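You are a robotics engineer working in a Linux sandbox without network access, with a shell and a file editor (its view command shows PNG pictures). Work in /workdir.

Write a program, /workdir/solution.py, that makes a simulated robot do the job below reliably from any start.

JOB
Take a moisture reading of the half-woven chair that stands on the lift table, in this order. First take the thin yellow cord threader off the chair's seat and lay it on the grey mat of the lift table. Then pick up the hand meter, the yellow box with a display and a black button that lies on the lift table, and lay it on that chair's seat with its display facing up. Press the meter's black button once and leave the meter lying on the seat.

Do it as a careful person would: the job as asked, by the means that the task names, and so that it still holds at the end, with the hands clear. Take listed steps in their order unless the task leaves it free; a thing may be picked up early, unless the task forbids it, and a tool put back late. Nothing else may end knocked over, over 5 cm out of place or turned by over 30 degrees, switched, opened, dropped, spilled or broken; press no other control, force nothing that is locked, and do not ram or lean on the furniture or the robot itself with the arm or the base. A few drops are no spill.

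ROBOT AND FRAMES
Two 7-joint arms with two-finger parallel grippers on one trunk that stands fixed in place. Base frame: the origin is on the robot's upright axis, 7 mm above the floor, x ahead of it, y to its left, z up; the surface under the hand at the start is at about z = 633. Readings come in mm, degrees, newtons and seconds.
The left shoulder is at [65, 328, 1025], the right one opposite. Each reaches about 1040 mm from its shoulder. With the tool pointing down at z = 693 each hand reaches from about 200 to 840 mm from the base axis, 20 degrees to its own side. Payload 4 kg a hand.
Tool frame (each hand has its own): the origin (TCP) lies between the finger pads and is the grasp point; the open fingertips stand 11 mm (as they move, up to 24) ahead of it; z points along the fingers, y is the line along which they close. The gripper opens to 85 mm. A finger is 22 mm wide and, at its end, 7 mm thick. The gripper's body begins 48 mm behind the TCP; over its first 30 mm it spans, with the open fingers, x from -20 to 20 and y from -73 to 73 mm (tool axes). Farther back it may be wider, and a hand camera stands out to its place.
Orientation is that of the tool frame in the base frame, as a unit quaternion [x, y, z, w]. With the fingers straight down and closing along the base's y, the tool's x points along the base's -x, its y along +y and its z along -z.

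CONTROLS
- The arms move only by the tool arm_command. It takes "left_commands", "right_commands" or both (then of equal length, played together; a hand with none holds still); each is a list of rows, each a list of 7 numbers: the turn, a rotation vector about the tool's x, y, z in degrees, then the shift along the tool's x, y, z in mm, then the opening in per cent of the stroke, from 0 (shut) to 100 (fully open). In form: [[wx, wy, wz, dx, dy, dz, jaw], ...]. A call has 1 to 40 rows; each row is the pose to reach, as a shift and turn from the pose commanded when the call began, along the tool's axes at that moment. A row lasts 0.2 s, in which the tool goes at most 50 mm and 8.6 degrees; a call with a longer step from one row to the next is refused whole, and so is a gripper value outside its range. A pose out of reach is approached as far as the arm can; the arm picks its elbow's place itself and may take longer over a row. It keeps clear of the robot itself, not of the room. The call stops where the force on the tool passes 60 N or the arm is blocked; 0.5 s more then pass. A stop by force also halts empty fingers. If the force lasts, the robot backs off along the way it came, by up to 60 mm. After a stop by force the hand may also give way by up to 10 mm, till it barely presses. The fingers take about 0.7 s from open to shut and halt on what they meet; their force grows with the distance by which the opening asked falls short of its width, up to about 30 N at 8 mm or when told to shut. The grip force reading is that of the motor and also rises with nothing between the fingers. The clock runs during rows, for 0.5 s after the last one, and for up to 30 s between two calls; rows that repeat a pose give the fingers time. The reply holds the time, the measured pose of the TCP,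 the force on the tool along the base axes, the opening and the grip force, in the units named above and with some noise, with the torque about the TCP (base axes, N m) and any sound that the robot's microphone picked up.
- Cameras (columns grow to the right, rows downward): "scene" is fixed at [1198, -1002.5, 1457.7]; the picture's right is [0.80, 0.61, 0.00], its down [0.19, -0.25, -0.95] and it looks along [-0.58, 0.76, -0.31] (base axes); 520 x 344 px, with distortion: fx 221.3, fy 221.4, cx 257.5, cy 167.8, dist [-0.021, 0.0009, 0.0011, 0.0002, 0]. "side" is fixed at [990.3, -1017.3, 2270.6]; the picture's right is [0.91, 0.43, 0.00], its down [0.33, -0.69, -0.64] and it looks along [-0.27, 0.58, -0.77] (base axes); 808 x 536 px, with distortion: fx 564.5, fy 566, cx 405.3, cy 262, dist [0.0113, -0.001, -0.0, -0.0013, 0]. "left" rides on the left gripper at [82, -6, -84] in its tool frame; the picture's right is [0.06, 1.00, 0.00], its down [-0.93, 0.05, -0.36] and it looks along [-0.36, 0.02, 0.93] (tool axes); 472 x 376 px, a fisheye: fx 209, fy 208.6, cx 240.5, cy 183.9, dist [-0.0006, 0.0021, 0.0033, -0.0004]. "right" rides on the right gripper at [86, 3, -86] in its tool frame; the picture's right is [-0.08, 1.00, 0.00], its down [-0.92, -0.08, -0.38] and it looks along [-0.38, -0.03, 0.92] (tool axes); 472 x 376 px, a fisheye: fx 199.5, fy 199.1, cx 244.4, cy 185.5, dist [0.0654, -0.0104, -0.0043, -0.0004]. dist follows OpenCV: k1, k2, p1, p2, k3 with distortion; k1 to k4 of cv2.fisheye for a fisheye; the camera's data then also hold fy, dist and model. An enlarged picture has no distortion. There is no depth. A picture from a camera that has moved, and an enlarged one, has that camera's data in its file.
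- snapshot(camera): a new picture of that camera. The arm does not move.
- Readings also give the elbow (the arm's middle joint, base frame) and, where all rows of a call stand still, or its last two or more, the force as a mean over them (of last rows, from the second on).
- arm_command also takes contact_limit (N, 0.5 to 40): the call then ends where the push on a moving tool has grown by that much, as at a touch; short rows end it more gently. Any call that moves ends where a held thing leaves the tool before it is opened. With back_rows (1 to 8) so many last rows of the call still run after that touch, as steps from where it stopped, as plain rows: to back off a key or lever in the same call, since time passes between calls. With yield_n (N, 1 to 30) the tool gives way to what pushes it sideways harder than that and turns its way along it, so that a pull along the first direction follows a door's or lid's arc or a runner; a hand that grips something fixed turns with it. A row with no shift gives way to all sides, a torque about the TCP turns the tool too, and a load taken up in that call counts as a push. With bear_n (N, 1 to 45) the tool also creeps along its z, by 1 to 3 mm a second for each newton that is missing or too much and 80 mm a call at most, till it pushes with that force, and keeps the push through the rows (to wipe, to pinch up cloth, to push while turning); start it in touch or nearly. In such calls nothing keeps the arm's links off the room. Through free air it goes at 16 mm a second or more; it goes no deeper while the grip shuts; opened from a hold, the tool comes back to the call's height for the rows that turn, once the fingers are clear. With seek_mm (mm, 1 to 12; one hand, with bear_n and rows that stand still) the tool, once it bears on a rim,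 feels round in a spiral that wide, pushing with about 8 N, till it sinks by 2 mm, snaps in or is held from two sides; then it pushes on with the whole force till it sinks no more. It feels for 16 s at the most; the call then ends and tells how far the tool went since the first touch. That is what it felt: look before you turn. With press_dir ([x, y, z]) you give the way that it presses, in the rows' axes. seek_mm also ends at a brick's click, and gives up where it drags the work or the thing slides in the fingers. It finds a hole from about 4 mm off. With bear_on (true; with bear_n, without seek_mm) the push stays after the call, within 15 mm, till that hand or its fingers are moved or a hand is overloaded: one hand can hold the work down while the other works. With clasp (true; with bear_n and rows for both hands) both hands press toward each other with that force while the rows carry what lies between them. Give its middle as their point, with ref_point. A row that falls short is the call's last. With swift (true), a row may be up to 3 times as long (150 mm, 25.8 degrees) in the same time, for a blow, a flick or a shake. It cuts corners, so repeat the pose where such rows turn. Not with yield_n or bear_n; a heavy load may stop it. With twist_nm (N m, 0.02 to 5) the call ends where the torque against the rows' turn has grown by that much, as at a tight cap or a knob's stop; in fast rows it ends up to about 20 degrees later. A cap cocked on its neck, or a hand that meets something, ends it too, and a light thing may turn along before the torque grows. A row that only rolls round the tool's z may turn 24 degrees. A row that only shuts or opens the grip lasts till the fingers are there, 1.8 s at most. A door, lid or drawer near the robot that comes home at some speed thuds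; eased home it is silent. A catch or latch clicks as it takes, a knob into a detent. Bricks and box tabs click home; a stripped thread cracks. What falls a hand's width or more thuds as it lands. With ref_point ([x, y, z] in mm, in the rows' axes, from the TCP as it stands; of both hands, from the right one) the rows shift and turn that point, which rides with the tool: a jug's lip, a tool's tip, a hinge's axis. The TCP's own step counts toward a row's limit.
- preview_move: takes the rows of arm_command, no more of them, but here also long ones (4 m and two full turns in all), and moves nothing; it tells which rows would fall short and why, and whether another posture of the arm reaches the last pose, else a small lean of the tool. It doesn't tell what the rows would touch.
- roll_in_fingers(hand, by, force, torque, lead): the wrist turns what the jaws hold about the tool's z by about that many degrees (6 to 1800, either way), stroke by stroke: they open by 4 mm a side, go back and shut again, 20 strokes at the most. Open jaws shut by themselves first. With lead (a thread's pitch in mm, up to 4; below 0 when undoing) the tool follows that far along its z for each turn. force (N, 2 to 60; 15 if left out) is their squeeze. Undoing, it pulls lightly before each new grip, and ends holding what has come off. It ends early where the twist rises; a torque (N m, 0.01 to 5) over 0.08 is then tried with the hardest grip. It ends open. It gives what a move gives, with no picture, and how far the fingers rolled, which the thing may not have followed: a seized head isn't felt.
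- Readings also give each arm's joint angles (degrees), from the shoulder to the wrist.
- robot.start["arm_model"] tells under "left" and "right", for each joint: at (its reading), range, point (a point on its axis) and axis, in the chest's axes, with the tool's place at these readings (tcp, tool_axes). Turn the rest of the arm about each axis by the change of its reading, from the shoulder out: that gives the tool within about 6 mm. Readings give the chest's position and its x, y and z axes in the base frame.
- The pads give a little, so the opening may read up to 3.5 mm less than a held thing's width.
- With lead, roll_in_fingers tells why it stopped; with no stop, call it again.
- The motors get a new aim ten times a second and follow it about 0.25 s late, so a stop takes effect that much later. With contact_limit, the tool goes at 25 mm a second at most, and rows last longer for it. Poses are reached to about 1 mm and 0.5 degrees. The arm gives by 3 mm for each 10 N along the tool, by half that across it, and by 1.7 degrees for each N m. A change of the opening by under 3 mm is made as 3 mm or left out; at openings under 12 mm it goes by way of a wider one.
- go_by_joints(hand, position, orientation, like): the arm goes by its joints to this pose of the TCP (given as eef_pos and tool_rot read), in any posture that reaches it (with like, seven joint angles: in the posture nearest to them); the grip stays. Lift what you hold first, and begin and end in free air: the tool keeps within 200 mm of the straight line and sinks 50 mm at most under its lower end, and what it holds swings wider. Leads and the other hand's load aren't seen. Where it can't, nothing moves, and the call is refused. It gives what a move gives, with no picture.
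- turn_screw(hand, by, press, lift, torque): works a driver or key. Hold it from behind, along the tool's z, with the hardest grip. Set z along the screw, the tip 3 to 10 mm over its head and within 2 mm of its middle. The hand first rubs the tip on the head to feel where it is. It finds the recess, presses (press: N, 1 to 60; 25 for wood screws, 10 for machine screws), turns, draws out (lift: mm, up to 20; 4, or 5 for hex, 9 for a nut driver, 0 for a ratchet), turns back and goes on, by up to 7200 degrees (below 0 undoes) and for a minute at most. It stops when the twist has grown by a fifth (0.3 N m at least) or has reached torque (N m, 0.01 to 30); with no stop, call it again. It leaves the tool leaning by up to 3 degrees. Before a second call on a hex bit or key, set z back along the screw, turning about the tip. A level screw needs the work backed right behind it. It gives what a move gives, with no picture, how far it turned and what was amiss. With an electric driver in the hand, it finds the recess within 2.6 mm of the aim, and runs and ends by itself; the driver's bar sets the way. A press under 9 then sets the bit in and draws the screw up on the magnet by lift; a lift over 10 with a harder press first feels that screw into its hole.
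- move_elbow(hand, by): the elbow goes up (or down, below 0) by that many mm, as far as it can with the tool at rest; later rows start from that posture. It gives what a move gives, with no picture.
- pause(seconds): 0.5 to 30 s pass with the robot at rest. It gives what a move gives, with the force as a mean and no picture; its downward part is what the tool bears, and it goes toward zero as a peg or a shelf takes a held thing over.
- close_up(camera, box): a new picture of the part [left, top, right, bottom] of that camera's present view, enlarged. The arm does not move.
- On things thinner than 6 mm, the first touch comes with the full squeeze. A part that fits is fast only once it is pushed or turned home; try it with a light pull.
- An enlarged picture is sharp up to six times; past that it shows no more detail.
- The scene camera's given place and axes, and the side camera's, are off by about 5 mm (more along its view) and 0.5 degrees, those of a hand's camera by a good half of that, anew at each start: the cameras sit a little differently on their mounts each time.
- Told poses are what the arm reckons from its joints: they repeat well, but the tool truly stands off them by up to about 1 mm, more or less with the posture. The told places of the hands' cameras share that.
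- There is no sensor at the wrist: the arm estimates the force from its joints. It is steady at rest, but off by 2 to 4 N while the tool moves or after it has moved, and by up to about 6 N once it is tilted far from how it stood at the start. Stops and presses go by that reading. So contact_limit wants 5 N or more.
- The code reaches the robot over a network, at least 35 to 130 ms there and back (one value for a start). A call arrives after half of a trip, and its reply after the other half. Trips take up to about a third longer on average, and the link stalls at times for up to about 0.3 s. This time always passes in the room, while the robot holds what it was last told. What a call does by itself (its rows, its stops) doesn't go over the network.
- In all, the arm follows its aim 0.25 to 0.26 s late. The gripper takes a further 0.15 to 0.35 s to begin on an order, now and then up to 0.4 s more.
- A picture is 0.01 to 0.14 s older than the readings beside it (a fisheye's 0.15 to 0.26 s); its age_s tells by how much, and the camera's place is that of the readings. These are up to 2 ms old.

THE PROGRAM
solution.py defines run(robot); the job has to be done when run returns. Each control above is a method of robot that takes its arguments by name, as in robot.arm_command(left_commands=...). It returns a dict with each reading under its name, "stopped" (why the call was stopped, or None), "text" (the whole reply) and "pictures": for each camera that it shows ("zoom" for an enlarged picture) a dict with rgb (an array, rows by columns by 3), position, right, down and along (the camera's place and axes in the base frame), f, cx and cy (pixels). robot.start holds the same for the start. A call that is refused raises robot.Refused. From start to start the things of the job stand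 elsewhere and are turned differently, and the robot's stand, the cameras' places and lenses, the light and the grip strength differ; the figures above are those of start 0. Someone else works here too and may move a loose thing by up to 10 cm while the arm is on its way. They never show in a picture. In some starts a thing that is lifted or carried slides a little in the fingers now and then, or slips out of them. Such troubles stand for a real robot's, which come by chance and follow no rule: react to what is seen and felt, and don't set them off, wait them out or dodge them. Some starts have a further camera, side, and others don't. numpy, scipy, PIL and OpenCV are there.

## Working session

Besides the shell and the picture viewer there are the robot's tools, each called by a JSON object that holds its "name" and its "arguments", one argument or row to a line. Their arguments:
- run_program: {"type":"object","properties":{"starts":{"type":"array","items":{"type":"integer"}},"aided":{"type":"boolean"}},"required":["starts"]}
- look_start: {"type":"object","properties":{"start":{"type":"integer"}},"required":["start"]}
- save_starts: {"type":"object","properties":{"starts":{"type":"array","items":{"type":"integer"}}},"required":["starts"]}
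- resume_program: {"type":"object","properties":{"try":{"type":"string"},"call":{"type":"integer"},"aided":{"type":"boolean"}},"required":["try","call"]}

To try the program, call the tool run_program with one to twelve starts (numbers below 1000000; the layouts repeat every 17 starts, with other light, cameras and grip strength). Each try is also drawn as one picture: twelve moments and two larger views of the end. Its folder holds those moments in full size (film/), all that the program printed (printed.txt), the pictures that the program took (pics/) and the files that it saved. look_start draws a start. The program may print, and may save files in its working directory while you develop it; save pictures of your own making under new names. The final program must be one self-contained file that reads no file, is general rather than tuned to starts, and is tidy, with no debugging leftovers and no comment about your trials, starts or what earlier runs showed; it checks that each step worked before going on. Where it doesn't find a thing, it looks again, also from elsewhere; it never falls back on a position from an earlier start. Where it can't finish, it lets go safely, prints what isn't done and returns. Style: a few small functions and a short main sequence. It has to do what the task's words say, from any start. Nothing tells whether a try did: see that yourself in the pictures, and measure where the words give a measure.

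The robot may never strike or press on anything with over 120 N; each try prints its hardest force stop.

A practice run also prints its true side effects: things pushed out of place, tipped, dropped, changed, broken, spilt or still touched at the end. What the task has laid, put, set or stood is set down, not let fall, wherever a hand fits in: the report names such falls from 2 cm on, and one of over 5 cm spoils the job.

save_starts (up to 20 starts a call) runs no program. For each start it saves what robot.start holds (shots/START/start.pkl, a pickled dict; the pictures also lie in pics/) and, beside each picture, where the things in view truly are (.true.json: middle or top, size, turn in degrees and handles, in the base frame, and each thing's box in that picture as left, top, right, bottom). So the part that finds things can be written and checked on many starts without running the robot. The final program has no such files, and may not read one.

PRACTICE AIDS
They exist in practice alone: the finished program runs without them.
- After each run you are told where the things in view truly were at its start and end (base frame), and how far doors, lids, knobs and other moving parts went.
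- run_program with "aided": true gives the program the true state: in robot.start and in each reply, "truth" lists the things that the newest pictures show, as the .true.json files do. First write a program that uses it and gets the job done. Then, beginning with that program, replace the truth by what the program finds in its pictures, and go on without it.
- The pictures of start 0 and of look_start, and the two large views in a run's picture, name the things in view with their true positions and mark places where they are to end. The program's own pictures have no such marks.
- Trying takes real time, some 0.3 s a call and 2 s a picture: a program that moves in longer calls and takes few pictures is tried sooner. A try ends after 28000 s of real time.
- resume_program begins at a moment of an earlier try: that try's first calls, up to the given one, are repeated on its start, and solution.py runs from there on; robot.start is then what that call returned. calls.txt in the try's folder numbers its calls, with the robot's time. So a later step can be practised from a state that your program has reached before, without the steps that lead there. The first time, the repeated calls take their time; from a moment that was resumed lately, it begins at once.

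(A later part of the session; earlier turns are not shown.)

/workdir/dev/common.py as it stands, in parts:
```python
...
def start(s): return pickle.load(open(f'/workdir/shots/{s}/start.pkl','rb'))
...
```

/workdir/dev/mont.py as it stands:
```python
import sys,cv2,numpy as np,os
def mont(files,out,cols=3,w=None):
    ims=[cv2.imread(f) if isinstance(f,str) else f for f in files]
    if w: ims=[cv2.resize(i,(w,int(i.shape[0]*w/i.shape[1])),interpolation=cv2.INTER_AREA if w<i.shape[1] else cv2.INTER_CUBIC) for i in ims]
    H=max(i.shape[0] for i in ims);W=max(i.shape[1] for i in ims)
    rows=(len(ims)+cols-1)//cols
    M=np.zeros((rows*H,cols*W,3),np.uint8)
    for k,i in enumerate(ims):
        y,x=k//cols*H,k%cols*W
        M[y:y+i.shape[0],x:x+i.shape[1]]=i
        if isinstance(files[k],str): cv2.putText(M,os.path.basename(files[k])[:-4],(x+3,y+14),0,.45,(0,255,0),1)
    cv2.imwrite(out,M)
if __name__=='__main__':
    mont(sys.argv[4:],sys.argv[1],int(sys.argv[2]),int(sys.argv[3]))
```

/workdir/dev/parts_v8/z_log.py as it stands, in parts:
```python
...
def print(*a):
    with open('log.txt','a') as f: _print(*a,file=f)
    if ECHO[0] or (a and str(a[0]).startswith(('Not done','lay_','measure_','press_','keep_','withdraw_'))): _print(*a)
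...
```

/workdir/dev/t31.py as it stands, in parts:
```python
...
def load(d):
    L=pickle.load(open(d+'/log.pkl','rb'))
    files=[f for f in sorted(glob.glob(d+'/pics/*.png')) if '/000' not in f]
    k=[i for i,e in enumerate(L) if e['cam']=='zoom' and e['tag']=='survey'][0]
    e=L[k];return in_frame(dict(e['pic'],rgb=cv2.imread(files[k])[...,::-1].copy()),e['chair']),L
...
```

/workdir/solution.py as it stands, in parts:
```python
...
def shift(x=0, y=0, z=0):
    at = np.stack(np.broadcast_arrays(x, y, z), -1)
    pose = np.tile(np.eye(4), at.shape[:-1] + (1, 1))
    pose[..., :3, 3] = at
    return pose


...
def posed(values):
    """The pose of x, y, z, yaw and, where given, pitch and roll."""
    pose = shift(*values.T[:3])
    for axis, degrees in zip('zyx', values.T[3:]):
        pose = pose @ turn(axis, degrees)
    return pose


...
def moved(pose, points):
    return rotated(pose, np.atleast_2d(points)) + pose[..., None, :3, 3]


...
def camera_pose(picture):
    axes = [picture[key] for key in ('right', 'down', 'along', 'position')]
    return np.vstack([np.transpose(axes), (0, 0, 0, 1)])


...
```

{"name": "run_program", "arguments": {
  "starts": [30005,30108,30211,30314,30417,30520,30623,30726,30829,30932,31035,31138]
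}}

```text
start 30005: the program ran to its end; ended at 156 s after 106 calls; force stops 0; side effects: none; picture: runs/051_start30005/film.png
truly, at the start (base frame, mm): cord threader middle [846.0, -173.0, 1082.0], turned -119.0 degrees; lift table mat top [636.0, -94.0, 633.0], turned -133.0 degrees; moisture meter middle [580.0, -511.0, 646.0], turned 156.0 degrees; half-woven chair middle [709.0, -145.0, 1028.0], turned -130.0 degrees; moisture meter read button middle [587.0, -495.0, 664.0], slid to -0.0 (shut 0.0, open 4.0); dark tie cord middle [419.0, -334.0, 787.0]
truly, at the end (base frame, mm): cord threader middle [516.0, -314.0, 641.0], turned -51.0 degrees; lift table mat top [636.0, -94.0, 633.0], turned -133.0 degrees; moisture meter middle [627.0, -224.0, 1085.0], turned 140.0 degrees; half-woven chair middle [709.0, -145.0, 1028.0], turned -130.0 degrees; moisture meter read button middle [638.0, -211.0, 1103.0], slid to -0.0 (shut 0.0, open 4.0); dark tie cord middle [419.0, -334.0, 787.0]
truly, parts that move: moisture meter read button slides from 0 (shut) to 4 (open) mm: -0 at the start, -0 to 4 on the way, -0 at the end; blue pliers handle turns from 0 (shut) to 110 (open) degrees: 62 at the start, 62 to 62 on the way, 62 at the end; air stapler trigger slides from 0 (shut) to 6 (open) mm: -0 at the start, -0 to -0 on the way, -0 at the end; lift table platform slides from -200 (shut) to 120 (open) mm: -0 at the start, -0 to -0 on the way, -0 at the end; lift table outer arms turns from -30 (shut) to 25 (open) degrees: -0 at the start, -0 to -0 on the way, -0 at the end; lift table inner arms turns from -60 (shut) to 50 (open) degrees: -0 at the start, -0 to -0 on the way, -0 at the end; lift table pump pedal turns from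 0 (shut) to 30 (open) degrees: -0 at the start, -0 to -0 on the way, -0 at the end

start 30108: the program ran to its end; ended at 162 s after 113 calls; force stops 0; side effects: none; picture: runs/051_start30108/film.png
truly, at the start (base frame, mm): cord threader middle [846.0, -342.0, 1092.0], turned -128.0 degrees; lift table mat top [650.0, -231.0, 644.0], turned -142.0 degrees; moisture meter middle [514.0, -594.0, 657.0], turned 103.0 degrees; half-woven chair middle [715.0, -293.0, 1039.0], turned -139.0 degrees; moisture meter read button middle [530.0, -591.0, 675.0], slid to -0.0 (shut 0.0, open 4.0); dark tie cord middle [398.0, -435.0, 798.0]
truly, at the end (base frame, mm): cord threader middle [502.0, -428.0, 651.0], turned -58.0 degrees; lift table mat top [650.0, -231.0, 644.0], turned -142.0 degrees; moisture meter middle [619.0, -362.0, 1096.0], turned 131.0 degrees; half-woven chair middle [715.0, -293.0, 1039.0], turned -139.0 degrees; moisture meter read button middle [632.0, -350.0, 1114.0], slid to -0.0 (shut 0.0, open 4.0); dark tie cord middle [398.0, -435.0, 798.0]
truly, parts that move: moisture meter read button slides from 0 (shut) to 4 (open) mm: -0 at the start, -0 to 4 on the way, -0 at the end; floor lamp head turns from -70 (shut) to 50 (open) degrees: 0 at the start, 0 to 0 on the way, 0 at the end; blue pliers handle turns from 0 (shut) to 110 (open) degrees: 62 at the start, 62 to 62 on the way, 62 at the end; air stapler trigger slides from 0 (shut) to 6 (open) mm: -0 at the start, -0 to -0 on the way, -0 at the end; lift table platform slides from -200 (shut) to 120 (open) mm: -0 at the start, -0 to -0 on the way, -0 at the end; lift table outer arms turns from -30 (shut) to 25 (open) degrees: -0 at the start,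 -0 to -0 on the way, -0 at the end; lift table inner arms turns from -60 (shut) to 50 (open) degrees: -0 at the start, -0 to -0 on the way, -0 at the end; lift table pump pedal turns from 0 (shut) to 30 (open) degrees: -0 at the start, -0 to -0 on the way, -0 at the end

start 30211: the program ran to its end; ended at 158 s after 110 calls; force stops 0; side effects: none; picture: runs/051_start30211/film.png
truly, at the start (base frame, mm): cord threader middle [821.0, -317.0, 1080.0], turned -122.0 degrees; lift table mat top [616.0, -224.0, 632.0], turned -136.0 degrees; moisture meter middle [536.0, -589.0, 645.0], turned 36.0 degrees; half-woven chair middle [686.0, -279.0, 1027.0], turned -134.0 degrees; moisture meter read button middle [546.0, -602.0, 663.0], slid to -0.0 (shut 0.0, open 4.0); dark tie cord middle [384.0, -450.0, 786.0]
truly, at the end (base frame, mm): cord threader middle [488.0, -444.0, 639.0], turned -53.0 degrees; lift table mat top [616.0, -224.0, 632.0], turned -136.0 degrees; moisture meter middle [606.0, -345.0, 1084.0], turned -43.0 degrees; half-woven chair middle [686.0, -279.0, 1027.0], turned -134.0 degrees; moisture meter read button middle [595.0, -357.0, 1102.0], slid to -0.0 (shut 0.0, open 4.0); dark tie cord middle [384.0, -450.0, 786.0]
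truly, parts that move: moisture meter read button slides from 0 (shut) to 4 (open) mm: -0 at the start, -0 to 4 on the way, -0 at the end; blue pliers handle turns from 0 (shut) to 110 (open) degrees: 62 at the start, 62 to 62 on the way, 62 at the end; air stapler trigger slides from 0 (shut) to 6 (open) mm: -0 at the start, -0 to -0 on the way, -0 at the end; lift table platform slides from -200 (shut) to 120 (open) mm: -0 at the start, -0 to -0 on the way, -0 at the end; lift table outer arms turns from -30 (shut) to 25 (open) degrees: -0 at the start, -0 to -0 on the way, -0 at the end; lift table inner arms turns from -60 (shut) to 50 (open) degrees: -0 at the start, -0 to -0 on the way, -0 at the end; lift table pump pedal turns from 0 (shut) to 30 (open) degrees: -0 at the start, -0 to -0 on the way, -0 at the end

start 30314: the program ran to its end; ended at 179 s after 107 calls; force stops 0; side effects: none; picture: runs/051_start30314/film.png
truly, at the start (base frame, mm): cord threader middle [879.0, 434.0, 1097.0], turned -161.0 degrees; lift table mat top [778.0, 635.0, 649.0], turned -175.0 degrees; moisture meter middle [452.0, 398.0, 662.0], turned 10.0 degrees; half-woven chair middle [797.0, 548.0, 1044.0], turned -173.0 degrees; moisture meter read button middle [455.0, 381.0, 680.0], slid to -0.0 (shut 0.0, open 4.0); dark tie cord middle [455.0, 605.0, 803.0]
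truly, at the end (base frame, mm): cord threader middle [539.0, 553.0, 656.0], turned -95.0 degrees; lift table mat top [778.0, 635.0, 649.0], turned -175.0 degrees; moisture meter middle [682.0, 543.0, 1101.0], turned 97.0 degrees; half-woven chair middle [797.0, 548.0, 1044.0], turned -173.0 degrees; moisture meter read button middle [699.0, 545.0, 1119.0], slid to -0.0 (shut 0.0, open 4.0); dark tie cord middle [455.0, 605.0, 803.0]
truly, parts that move: moisture meter read button slides from 0 (shut) to 4 (open) mm: -0 at the start, -0 to 4 on the way, -0 at the end; blue pliers handle turns from 0 (shut) to 110 (open) degrees: 62 at the start, 62 to 62 on the way, 62 at the end; air stapler trigger slides from 0 (shut) to 6 (open) mm: -0 at the start, -0 to -0 on the way, -0 at the end; lift table platform slides from -200 (shut) to 120 (open) mm: -0 at the start, -0 to -0 on the way, -0 at the end; lift table outer arms turns from -30 (shut) to 25 (open) degrees: -0 at the start, -0 to -0 on the way, -0 at the end; lift table inner arms turns from -60 (shut) to 50 (open) degrees: -0 at the start, -0 to -0 on the way, -0 at the end; lift table pump pedal turns from 0 (shut) to 30 (open) degrees: -0 at the start, -0 to -0 on the way, -0 at the end

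start 30417: the program ran to its end; ended at 158 s after 108 calls; force stops 0; side effects: none; picture: runs/051_start30417/film.png
truly, at the start (base frame, mm): cord threader middle [828.0, -177.0, 1092.0], turned -122.0 degrees; lift table mat top [622.0, -88.0, 644.0], turned -135.0 degrees; moisture meter middle [551.0, -455.0, 657.0], turned -133.0 degrees; half-woven chair middle [693.0, -142.0, 1039.0], turned -133.0 degrees; moisture meter read button middle [539.0, -443.0, 675.0], slid to -0.0 (shut 0.0, open 4.0); dark tie cord middle [393.0, -317.0, 798.0]
truly, at the end (base frame, mm): cord threader middle [501.0, -296.0, 651.0], turned -50.0 degrees; lift table mat top [622.0, -88.0, 644.0], turned -135.0 degrees; moisture meter middle [606.0, -220.0, 1096.0], turned 137.0 degrees; half-woven chair middle [693.0, -142.0, 1039.0], turned -133.0 degrees; moisture meter read button middle [617.0, -207.0, 1114.0], slid to -0.0 (shut 0.0, open 4.0); dark tie cord middle [393.0, -317.0, 798.0]
truly, parts that move: moisture meter read button slides from 0 (shut) to 4 (open) mm: -0 at the start, -0 to 4 on the way, -0 at the end; blue pliers handle turns from 0 (shut) to 110 (open) degrees: 62 at the start, 62 to 62 on the way, 62 at the end; air stapler trigger slides from 0 (shut) to 6 (open) mm: -0 at the start, -0 to -0 on the way, -0 at the end; lift table platform slides from -200 (shut) to 120 (open) mm: -0 at the start, -0 to -0 on the way, -0 at the end; lift table outer arms turns from -30 (shut) to 25 (open) degrees: -0 at the start, -0 to -0 on the way, -0 at the end; lift table inner arms turns from -60 (shut) to 50 (open) degrees: -0 at the start, -0 to -0 on the way, -0 at the end; lift table pump pedal turns from 0 (shut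) to 30 (open) degrees: -0 at the start, -0 to -0 on the way, -0 at the end

start 30520: the program ran to its end; ended at 154 s after 109 calls; force stops 0; side effects: none; picture: runs/051_start30520/film.png
truly, at the start (base frame, mm): cord threader middle [823.0, -321.0, 1082.0], turned -128.0 degrees; lift table mat top [628.0, -211.0, 634.0], turned -141.0 degrees; moisture meter middle [482.0, -603.0, 647.0], turned 22.0 degrees; half-woven chair middle [693.0, -273.0, 1029.0], turned -139.0 degrees; moisture meter read button middle [489.0, -618.0, 665.0], slid to -0.0 (shut 0.0, open 4.0); dark tie cord middle [377.0, -416.0, 788.0]
truly, at the end (base frame, mm): cord threader middle [472.0, -474.0, 641.0], turned -111.0 degrees; lift table mat top [628.0, -211.0, 634.0], turned -141.0 degrees; moisture meter middle [608.0, -331.0, 1086.0], turned -49.0 degrees; half-woven chair middle [693.0, -273.0, 1029.0], turned -139.0 degrees; moisture meter read button middle [595.0, -342.0, 1104.0], slid to -0.0 (shut 0.0, open 4.0); dark tie cord middle [377.0, -416.0, 788.0]
truly, parts that move: moisture meter read button slides from 0 (shut) to 4 (open) mm: -0 at the start, -0 to 4 on the way, -0 at the end; blue pliers handle turns from 0 (shut) to 110 (open) degrees: 62 at the start, 62 to 62 on the way, 62 at the end; air stapler trigger slides from 0 (shut) to 6 (open) mm: -0 at the start, -0 to -0 on the way, -0 at the end; lift table platform slides from -200 (shut) to 120 (open) mm: -0 at the start, -0 to -0 on the way, -0 at the end; lift table pump pedal turns from 0 (shut) to 30 (open) degrees: -0 at the start, -0 to -0 on the way, -0 at the end; lift table outer arms turns from -30 (shut) to 25 (open) degrees: -0 at the start,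 -0 to -0 on the way, -0 at the end

start 30623: the program ran to its end; ended at 156 s after 108 calls; force stops 0; side effects: none; picture: runs/051_start30623/film.png
truly, at the start (base frame, mm): cord threader middle [802.0, -305.0, 1084.0], turned -127.0 degrees; lift table mat top [605.0, -196.0, 635.0], turned -141.0 degrees; moisture meter middle [445.0, -546.0, 648.0], turned 125.0 degrees; half-woven chair middle [670.0, -257.0, 1031.0], turned -138.0 degrees; moisture meter read button middle [459.0, -537.0, 667.0], slid to -0.0 (shut 0.0, open 4.0); dark tie cord middle [356.0, -403.0, 790.0]
truly, at the end (base frame, mm): cord threader middle [450.0, -393.0, 643.0], turned -52.0 degrees; lift table mat top [605.0, -196.0, 635.0], turned -141.0 degrees; moisture meter middle [576.0, -325.0, 1087.0], turned 131.0 degrees; half-woven chair middle [670.0, -257.0, 1031.0], turned -138.0 degrees; moisture meter read button middle [589.0, -314.0, 1106.0], slid to -0.0 (shut 0.0, open 4.0); dark tie cord middle [356.0, -403.0, 790.0]
truly, parts that move: moisture meter read button slides from 0 (shut) to 4 (open) mm: -0 at the start, -0 to 4 on the way, -0 at the end; blue pliers handle turns from 0 (shut) to 110 (open) degrees: 62 at the start, 62 to 62 on the way, 62 at the end; air stapler trigger slides from 0 (shut) to 6 (open) mm: -0 at the start, -0 to -0 on the way, -0 at the end; lift table platform slides from -200 (shut) to 120 (open) mm: -0 at the start, -0 to -0 on the way, -0 at the end; lift table outer arms turns from -30 (shut) to 25 (open) degrees: -0 at the start, -0 to -0 on the way, -0 at the end; lift table pump pedal turns from 0 (shut) to 30 (open) degrees: -0 at the start, -0 to -0 on the way, -0 at the end; lift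 table release valve turns from 0 (shut) to 90 (open) degrees: 0 at the start, 0 to 0 on the way, 0 at the end

start 30726: the program ran to its end; ended at 481 s after 569 calls; force stops 0; side effects: meter tipped; meter on the floor; meter was dropped, not set down; picture: runs/051_start30726/film.png
truly, at the start (base frame, mm): cord threader middle [775.0, -288.0, 1080.0], turned -125.0 degrees; lift table mat top [575.0, -185.0, 632.0], turned -139.0 degrees; moisture meter middle [460.0, -559.0, 645.0], turned 52.0 degrees; half-woven chair middle [642.0, -244.0, 1027.0], turned -137.0 degrees; moisture meter read button middle [474.0, -569.0, 663.0], slid to -0.0 (shut 0.0, open 4.0); dark tie cord middle [332.0, -399.0, 786.0]
truly, at the end (base frame, mm): cord threader middle [432.0, -396.0, 639.0], turned -47.0 degrees; lift table mat top [575.0, -185.0, 632.0], turned -139.0 degrees; moisture meter middle [327.0, -721.0, 29.0], turned 117.0 degrees; half-woven chair middle [642.0, -244.0, 1027.0], turned -137.0 degrees; moisture meter read button middle [319.0, -725.0, 6.0], slid to -0.0 (shut 0.0, open 4.0); dark tie cord middle [332.0, -399.0, 786.0]
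truly, parts that move: moisture meter read button slides from 0 (shut) to 4 (open) mm: -0 at the start, -0 to -0 on the way, -0 at the end; blue pliers handle turns from 0 (shut) to 110 (open) degrees: 62 at the start, 62 to 62 on the way, 62 at the end; air stapler trigger slides from 0 (shut) to 6 (open) mm: -0 at the start, -0 to -0 on the way, -0 at the end; lift table platform slides from -200 (shut) to 120 (open) mm: -0 at the start, -0 to -0 on the way, -0 at the end; lift table outer arms turns from -30 (shut) to 25 (open) degrees: -0 at the start, -0 to -0 on the way, -0 at the end; lift table inner arms turns from -60 (shut) to 50 (open) degrees: -0 at the start, -0 to -0 on the way, -0 at the end; lift table pump pedal turns from 0 (shut) to 30 (open) degrees: -0 at the start, -0 to -0 on the way, -0 at the end
lay_meter_on_seat: stopped (right hand): the held thing left the tool; the commanded pose is now the measured one
lay_meter_on_seat: the meter is not to be seen
lay_meter_on_seat: the meter is not to be seen
lay_meter_on_seat: the meter is not to be seen
lay_meter_on_seat: the meter is not to be seen
lay_meter_on_seat: the meter is not to be seen
Not done: lay meter on seat, press button, keep meter on seat

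start 30829: the program ran to its end; ended at 151 s after 105 calls; force stops 0; side effects: none; picture: runs/051_start30829/film.png
truly, at the start (base frame, mm): cord threader middle [810.0, -146.0, 1084.0], turned -120.0 degrees; lift table mat top [600.0, -63.0, 635.0], turned -134.0 degrees; moisture meter middle [562.0, -442.0, 648.0], turned -134.0 degrees; half-woven chair middle [673.0, -115.0, 1030.0], turned -131.0 degrees; moisture meter read button middle [550.0, -430.0, 666.0], slid to -0.0 (shut 0.0, open 4.0); dark tie cord middle [380.0, -300.0, 789.0]
truly, at the end (base frame, mm): cord threader middle [456.0, -289.0, 643.0], turned -91.0 degrees; lift table mat top [600.0, -63.0, 635.0], turned -134.0 degrees; moisture meter middle [589.0, -195.0, 1087.0], turned 138.0 degrees; half-woven chair middle [673.0, -115.0, 1030.0], turned -131.0 degrees; moisture meter read button middle [600.0, -182.0, 1105.0], slid to -0.0 (shut 0.0, open 4.0); dark tie cord middle [380.0, -300.0, 789.0]
truly, parts that move: moisture meter read button slides from 0 (shut) to 4 (open) mm: -0 at the start, -0 to 4 on the way, -0 at the end; blue pliers handle turns from 0 (shut) to 110 (open) degrees: 62 at the start, 62 to 62 on the way, 62 at the end; air stapler trigger slides from 0 (shut) to 6 (open) mm: -0 at the start, -0 to -0 on the way, -0 at the end; lift table platform slides from -200 (shut) to 120 (open) mm: -0 at the start, -0 to -0 on the way, -0 at the end; lift table outer arms turns from -30 (shut) to 25 (open) degrees: -0 at the start, -0 to -0 on the way, -0 at the end; lift table inner arms turns from -60 (shut) to 50 (open) degrees: -0 at the start, -0 to -0 on the way, -0 at the end; lift table pump pedal turns from 0 (shut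) to 30 (open) degrees: -0 at the start, -0 to -0 on the way, -0 at the end

start 30932: the program ran to its end; ended at 157 s after 113 calls; force stops 0; side effects: none; picture: runs/051_start30932/film.png
truly, at the start (base frame, mm): cord threader middle [813.0, -231.0, 1090.0], turned -120.0 degrees; lift table mat top [605.0, -147.0, 642.0], turned -134.0 degrees; moisture meter middle [526.0, -545.0, 655.0], turned 37.0 degrees; half-woven chair middle [677.0, -200.0, 1037.0], turned -131.0 degrees; moisture meter read button middle [536.0, -559.0, 674.0], slid to -0.0 (shut 0.0, open 4.0); dark tie cord middle [382.0, -383.0, 796.0]
truly, at the end (base frame, mm): cord threader middle [456.0, -366.0, 649.0], turned -102.0 degrees; lift table mat top [605.0, -147.0, 642.0], turned -134.0 degrees; moisture meter middle [603.0, -269.0, 1094.0], turned -41.0 degrees; half-woven chair middle [677.0, -200.0, 1037.0], turned -131.0 degrees; moisture meter read button middle [592.0, -282.0, 1113.0], slid to -0.0 (shut 0.0, open 4.0); dark tie cord middle [382.0, -383.0, 796.0]
truly, parts that move: moisture meter read button slides from 0 (shut) to 4 (open) mm: -0 at the start, -0 to 4 on the way, -0 at the end; blue pliers handle turns from 0 (shut) to 110 (open) degrees: 62 at the start, 62 to 62 on the way, 62 at the end; air stapler trigger slides from 0 (shut) to 6 (open) mm: -0 at the start, -0 to -0 on the way, -0 at the end; lift table platform slides from -200 (shut) to 120 (open) mm: -0 at the start, -0 to -0 on the way, -0 at the end; lift table outer arms turns from -30 (shut) to 25 (open) degrees: -0 at the start, -0 to -0 on the way, -0 at the end; lift table inner arms turns from -60 (shut) to 50 (open) degrees: -0 at the start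, -0 to -0 on the way, -0 at the end; lift table pump pedal turns from 0 (shut) to 30 (open) degrees: -0 at the start, -0 to -0 on the way, -0 at the end

start 31035: the program ran to its end; ended at 162 s after 105 calls; force stops 0; side effects: none; picture: runs/051_start31035/film.png
truly, at the start (base frame, mm): cord threader middle [768.0, -326.0, 1091.0], turned -127.0 degrees; lift table mat top [571.0, -219.0, 643.0], turned -140.0 degrees; moisture meter middle [439.0, -630.0, 656.0], turned -126.0 degrees; half-woven chair middle [637.0, -280.0, 1038.0], turned -138.0 degrees; moisture meter read button middle [425.0, -620.0, 674.0], slid to -0.0 (shut 0.0, open 4.0); dark tie cord middle [323.0, -428.0, 797.0]
truly, at the end (base frame, mm): cord threader middle [410.0, -430.0, 650.0], turned -77.0 degrees; lift table mat top [571.0, -219.0, 643.0], turned -140.0 degrees; moisture meter middle [543.0, -345.0, 1095.0], turned 132.0 degrees; half-woven chair middle [637.0, -280.0, 1038.0], turned -138.0 degrees; moisture meter read button middle [556.0, -334.0, 1113.0], slid to -0.0 (shut 0.0, open 4.0); dark tie cord middle [323.0, -428.0, 797.0]
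truly, parts that move: moisture meter read button slides from 0 (shut) to 4 (open) mm: -0 at the start, -0 to 4 on the way, -0 at the end; blue pliers handle turns from 0 (shut) to 110 (open) degrees: 62 at the start, 62 to 62 on the way, 62 at the end; air stapler trigger slides from 0 (shut) to 6 (open) mm: -0 at the start, -0 to -0 on the way, -0 at the end; lift table platform slides from -200 (shut) to 120 (open) mm: -0 at the start, -0 to -0 on the way, -0 at the end; lift table outer arms turns from -30 (shut) to 25 (open) degrees: -0 at the start, -0 to -0 on the way, -0 at the end; lift table inner arms turns from -60 (shut) to 50 (open) degrees: -0 at the start, -0 to -0 on the way, -0 at the end

start 31138: the program ran to its end; ended at 155 s after 108 calls; force stops 0; side effects: none; picture: runs/051_start31138/film.png
truly, at the start (base frame, mm): cord threader middle [856.0, -278.0, 1083.0], turned -125.0 degrees; lift table mat top [656.0, -177.0, 633.0], turned -139.0 degrees; moisture meter middle [554.0, -563.0, 646.0], turned 113.0 degrees; half-woven chair middle [724.0, -235.0, 1029.0], turned -137.0 degrees; dark tie cord middle [414.0, -391.0, 788.0]
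truly, at the end (base frame, mm): cord threader middle [489.0, -387.0, 642.0], turned -107.0 degrees; lift table mat top [656.0, -177.0, 633.0], turned -139.0 degrees; moisture meter middle [632.0, -308.0, 1085.0], turned 134.0 degrees; half-woven chair middle [724.0, -235.0, 1029.0], turned -137.0 degrees; moisture meter read button middle [644.0, -296.0, 1104.0], slid to -0.0 (shut 0.0, open 4.0); dark tie cord middle [414.0, -391.0, 788.0]
truly, parts that move: blue pliers handle turns from 0 (shut) to 110 (open) degrees: 62 at the start, 62 to 62 on the way, 62 at the end; moisture meter read button slides from 0 (shut) to 4 (open) mm: -0 at the start, -0 to 4 on the way, -0 at the end; air stapler trigger slides from 0 (shut) to 6 (open) mm: -0 at the start, -0 to -0 on the way, -0 at the end; lift table platform slides from -200 (shut) to 120 (open) mm: -0 at the start, -0 to -0 on the way, -0 at the end; lift table outer arms turns from -30 (shut) to 25 (open) degrees: -0 at the start, -0 to -0 on the way, -0 at the end; lift table inner arms turns from -60 (shut) to 50 (open) degrees: -0 at the start, -0 to -0 on the way, -0 at the end
```

```bash
cd /workdir/runs/051_start30726; ls; sed -n 55,90p calls.txt | cut -c1-260; ls pics | sed -n 1,200p | grep png | tr '\n' ' ' | cut -c1-900; cat /workdir/dev/parts/z_log.py; cat /workdir/dev/stage4.py
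```

```text
calls.txt
film
film.png
pics
printed.txt
solution.py
55 88.2 s arm_command
56 88.3 s snapshot
57 88.7 s close_up
58 91.2 s go_by_joints
59 92.9 s go_by_joints
60 94.7 s go_by_joints
61 94.8 s snapshot
62 95.2 s close_up
63 97.9 s go_by_joints
64 98.0 s snapshot
65 98.1 s close_up
66 100.8 s go_by_joints
67 100.9 s snapshot
68 101.0 s close_up
69 102.7 s arm_command
70 102.8 s snapshot
71 102.9 s close_up
72 106.7 s arm_command
73 108.8 s arm_command
74 110.0 s arm_command
75 111.2 s arm_command
76 111.3 s snapshot
77 111.4 s close_up
78 114.0 s go_by_joints
79 115.1 s pause
80 116.7 s arm_command
81 116.8 s snapshot
82 117.1 s close_up
83 120.6 s go_by_joints
84 123.5 s go_by_joints
85 126.0 s go_by_joints
86 126.1 s snapshot
87 126.3 s close_up
88 126.4 s close_up
89 126.5 s close_up
90 126.9 s close_up
000_left.png 000_right.png 000_scene.png 000_side.png 007_right.png 012_right.png 023_right.png 025_right.png 026_zoom.png 031_right.png 032_zoom.png 035_right.png 036_zoom.png 043_right.png 044_zoom.png 051_right.png 052_zoom.png 065_right.png 066_zoom.png 070_right.png 071_zoom.png 076_right.png 077_zoom.png 080_right.png 081_zoom.png 083_right.png 084_zoom.png 086_right.png 087_zoom.png 093_right.png 094_zoom.png 099_right.png 100_zoom.png 105_right.png 106_zoom.png 107_zoom.png 108_zoom.png 109_zoom.png 112_right.png 113_zoom.png 114_zoom.png 115_zoom.png 116_zoom.png 121_right.png 122_zoom.png 123_zoom.png 124_zoom.png 125_zoom.png 126_zoom.png 128_right.png 129_zoom.png 130_zoom.png 131_zoom.png 132_zoom.png 133_zoom.png 134_zoom.png 139_right.png 140_zoom.png 141_zoom.png 142_zoom.png 143_zoom.png 145_right.png 146_zoom.png 147_zoom.png 149_zoom.png 150_zoom.png 151_zoom.png 152_z

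# ======== development wrapper ========
import time,pickle
np.set_printoptions(suppress=True,precision=1,linewidth=200)
_print=print
def print(*a):
    with open('log.txt','a') as f: _print(*a,file=f)
    if ECHO[0] or (a and str(a[0]).startswith(('Not done','lay_','measure_','press_','keep_','withdraw_'))): _print(*a)
ECHO=[False];NOSIDE=False
class Logged:
    def __init__(s,r):
        s.r=r;s.start=r.start;s.Refused=r.Refused;s.n=0;s.T={t['name']:t for t in r.start.get('truth',[])};s.arm=None;s.t=time.process_time();s.log=[];s.old={}
    def __getattr__(s,name):
        f=getattr(s.r,name)
        def call(**kw):
            cpu=time.process_time()-s.t
            try: out=f(**kw)
            except s.r.Refused as e:
                print('REFUSED',name,e);raise
            s.n+=1;s.t=time.process_time()
            s.T.update({t['name']:t for t in out.get('truth',[])})
            a=s.arm
            if a is not None:
                if 'clock' in out:
                    old,a.reply=a.reply,out
                    extra=[l for l in out['text'].split('\n') if not l.startswith(('clock','left','right','chest'))]
                    print(f"{s.n} t={out['clock']} cpu={cpu:.1f} {name[:5]} p={a.tool()[:3,3]} z={(a.tool()[:3,2]*100).round()} gap={a.read('finger_gap')} F={a.read('force')} q={a.read('joint angles').round().astype(int)}",(np.abs(a.read('joint angles')-kw['like']).max().round() if 'like' in kw else ''),' | '.join(extra)[:200])
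                    for th in (THREADER,METER)*(name=='arm_command'):
                        try: P=true_pose(s.T,np.eye(4),th)
                        except KeyError: continue
                        H=inv(a.chair@a.tool())@P;o=s.old.get(th.name)
                        if o is None or (norm(P[:3,3]-o[0][:3,3])>7 and norm(H[:3,3]-o[1][:3,3])>3):
                            if o is not None: print('   true',th.name,(inv(a.chair)@P)[:3,3],'in hand',H[:3,3])
                        s.old[th.name]=(P,H)
                    a.reply=old
                else:
                    for c,p in out['pictures'].items():
                        s.log.append(dict(n=s.n,cam=c,pic={k:v for k,v in p.items() if k!='rgb'},truth=dict(s.T),tool=a.tool(),chair=a.chair,gap=float(a.read('finger_gap')),tag=TAG[0]))
                        pickle.dump(s.log,open('log.pkl','wb'))
            return out
        return call
TAG=['survey']
_init=Arm.__init__
def _i(self,robot,*a):
    _init(self,robot,*a);robot.arm=self
Arm.__init__=_i
def true_pose(T,chair,thing):
    if thing is THREADER:
        t=T['cord threader'];return inv(chair)@shift(*t['centre'])@turn('z',t['yaw'])@shift(-.3*t['size'][0])
    t=T['moisture meter'];return inv(chair)@shift(*t['centre'])@turn('z',t['yaw']+90)@shift(-7)
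_fit=fit_thing
def fit_thing(picture,thing,pool):
    row,plain=_fit(picture,thing,pool);L=LOG[0];err=''
    if L is None: return row,plain
    raw=row;P=inv(L.arm.chair)@camera_pose(picture)@inv(picture['pose'])@posed(row[:4]);row=np.r_[P[:3,3],heading(P[:3,0]),row[4]]
    try: T=true_pose(L.T,L.arm.chair,thing);err=np.r_[row[:3]-T[:3,3],(row[3]-heading(T[:3,0])+180)%360-180]
    except KeyError: pass
    print('   fit',thing.name,'zoom' if 'dist' not in picture else 'view',row[:4],'%.2f'%row[4],(plain*100).round().astype(int),'err',err)
    if L.log: L.log[-1].update(fit=row,tag=thing.name,plain=plain);pickle.dump(L.log,open('log.pkl','wb'))
    return raw,plain
LOG=[None]
_run=run
def run(robot):
    L=LOG[0]=Logged(robot)
    if NOSIDE: L.start=dict(L.start,pictures={k:v for k,v in L.start['pictures'].items() if k!='side'})
    try: _run(L)
    except Exception as e:
        import traceback;print(traceback.format_exc());_print('CRASH',repr(e))
    finally:
        c=L.T.get('half-woven chair')
        if L.arm: print('chair',L.arm.chair[:3,3],np.degrees(np.arctan2(L.arm.chair[1,0],L.arm.chair[0,0])).round(1),c and (c['centre'][:2],c['foot_top_z'][0],c['yaw']))
def carry(arm):
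    if DONE: return
    DONE.append(1)
    def truth():
        t=LOG[0].T['moisture meter'];return t,moved(inv(arm.chair),t['centre'])[0]
    arm.opening=78;arm.glide(above(arm.tool(),80));n={}
    for cyc in range(CYCLES):
      try:
        squeeze,along=key=SQ[cyc%len(SQ)]
        arm.jaws(78);arm.snapshot();t,c=truth()
        if 60<t['tilt']<120 and c[2]>0:
            _print('side at',c,'call',LOG[0].n);tip_onto_back(arm,search(arm,METER_ON_SIDE));arm.snapshot();t,c=truth();_print('  ->',c,t['tilt'])
            if 60<t['tilt']<120: continue
        if t['tilt']>25 or c[2]<0: _print('end',cyc,c,t['tilt']);break
        P=true_pose(LOG[0].T,arm.chair,METER)
        g=shift(along)@grip_poses(180,20,-10);tool=P@g
        if norm((arm.tool()-tool)[:3,:3])>.5: reach(arm,approach(tool[None]))
        arm.glide(above(tool,40));arm.glide(tool,50)
        arm.jaws(squeeze);arm.load=METER;arm.grip=inv(P)@arm.tool();t0=arm.reply['clock']
        if arm.read('finger_gap')<49: arm.jaws(78);arm.glide(above(arm.tool(),80));continue
        h0=moved(inv(arm.tool()),c)[0];T0=shift(325,105,13)@turn('z',89)@g
        with suppress(Trouble):
            q0=solve(arm,above(T0,50)[None],arm.read('joint angles')[None],30)[0][0]
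            G=turn('z',-20)@T0;G[:3,3]=(330,120,300);q1=solve(arm,G[None],q0[None],30)[0][0]
            arm.glide(above(arm.tool(),100),200)
            if not arm.reply['stopped']: arm.swing(q1);arm.swing(q0)
        if arm.reply['stopped']:
            z=arm.tool()[2,3];was=moved(arm.tool(),h0)[0];arm.settle();arm.snapshot();t,c=truth()
            n.setdefault(key,[]).append('%d:%d%s'%(z,norm((c-was)[:2]),'T%d'%t['tilt']*(t['tilt']>25)))
        else:
            arm.glide(above(T0,20));arm.sink(above(T0,-5),12);arm.jaws(78);arm.glide(above(T0,60))
      except Trouble as e: _print(cyc,e)
    for k in n: _print(k,*n[k])
DONE=[];SQ=[(46,15),(46,30),(46,-30)];CYCLES=90
```

View /workdir/runs/051_start30726/film.png

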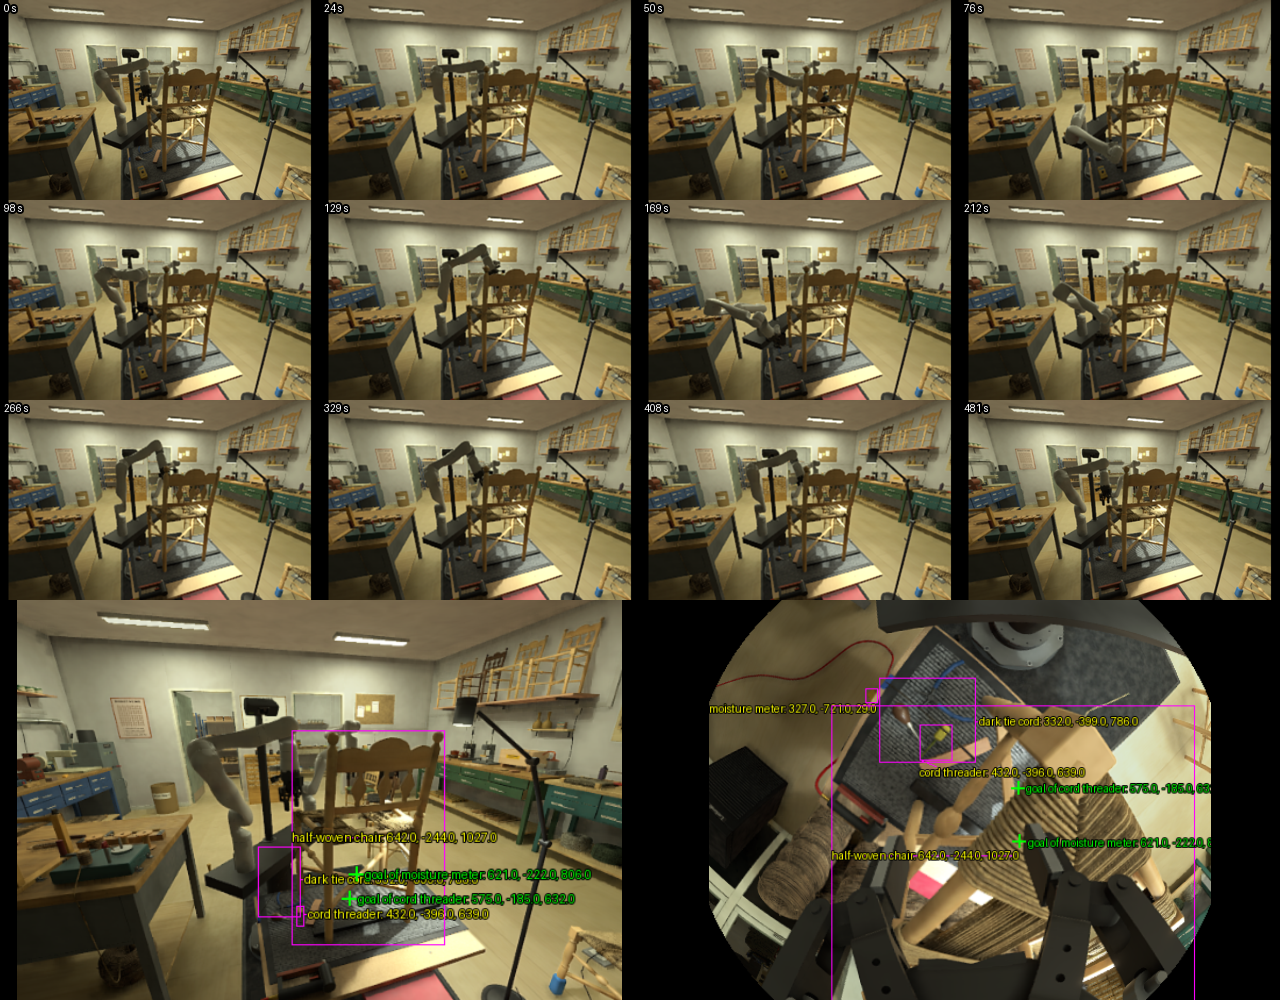

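```bash
cd /workdir; R=runs/051_start30726/pics; python dev/mont.py tmp/m.png 3 400 $R/093_right.png $R/094_zoom.png $R/099_right.png; cd dev; python - <<'E'
import json,numpy as np,sys
sys.path.insert(0,'/workdir')
from solution import *
np.set_printoptions(suppress=True,precision=2)
chair=posed(np.array([642,-244,632,-137.]))
import pickle
st=pickle.load(open('/workdir/shots/7/start.pkl','rb'))
j0=json.load(open('/workdir/runs/051_start30726/pics/000_right.json'))
T0=shift(*st['right_eef_pos']);T0[:3,:3]=Rotation.from_quat(st['right_tool_rot']).as_matrix()
CT=inv(camera_pose(j0))@T0
for n in ('086','093','099'):
    j=json.load(open(f'/workdir/runs/051_start30726/pics/{n}_right.json'))
    T=inv(chair)@camera_pose(j)@CT
    print(n,T[:3,3],'x',T[:3,0],'y',T[:3,1],'z',T[:3,2])
print(moved(inv(chair),[(460,-559,645),(327,-721,29)]))
E
```

```text
086 [348.51 105.44  55.79] x [ 0.15 -0.93  0.34] y [-0.99 -0.16  0.01] z [ 0.05 -0.34 -0.94]
093 [344.95 119.7  110.26] x [ 0.15 -0.93  0.34] y [-0.99 -0.16 -0.  ] z [ 0.06 -0.34 -0.94]
099 [357.21  81.74 252.95] x [-0.17 -0.94  0.3 ] y [-0.98  0.12 -0.17] z [ 0.12 -0.32 -0.94]
[[ 347.94  106.25   13.  ]
 [ 555.69  134.03 -603.  ]]
```

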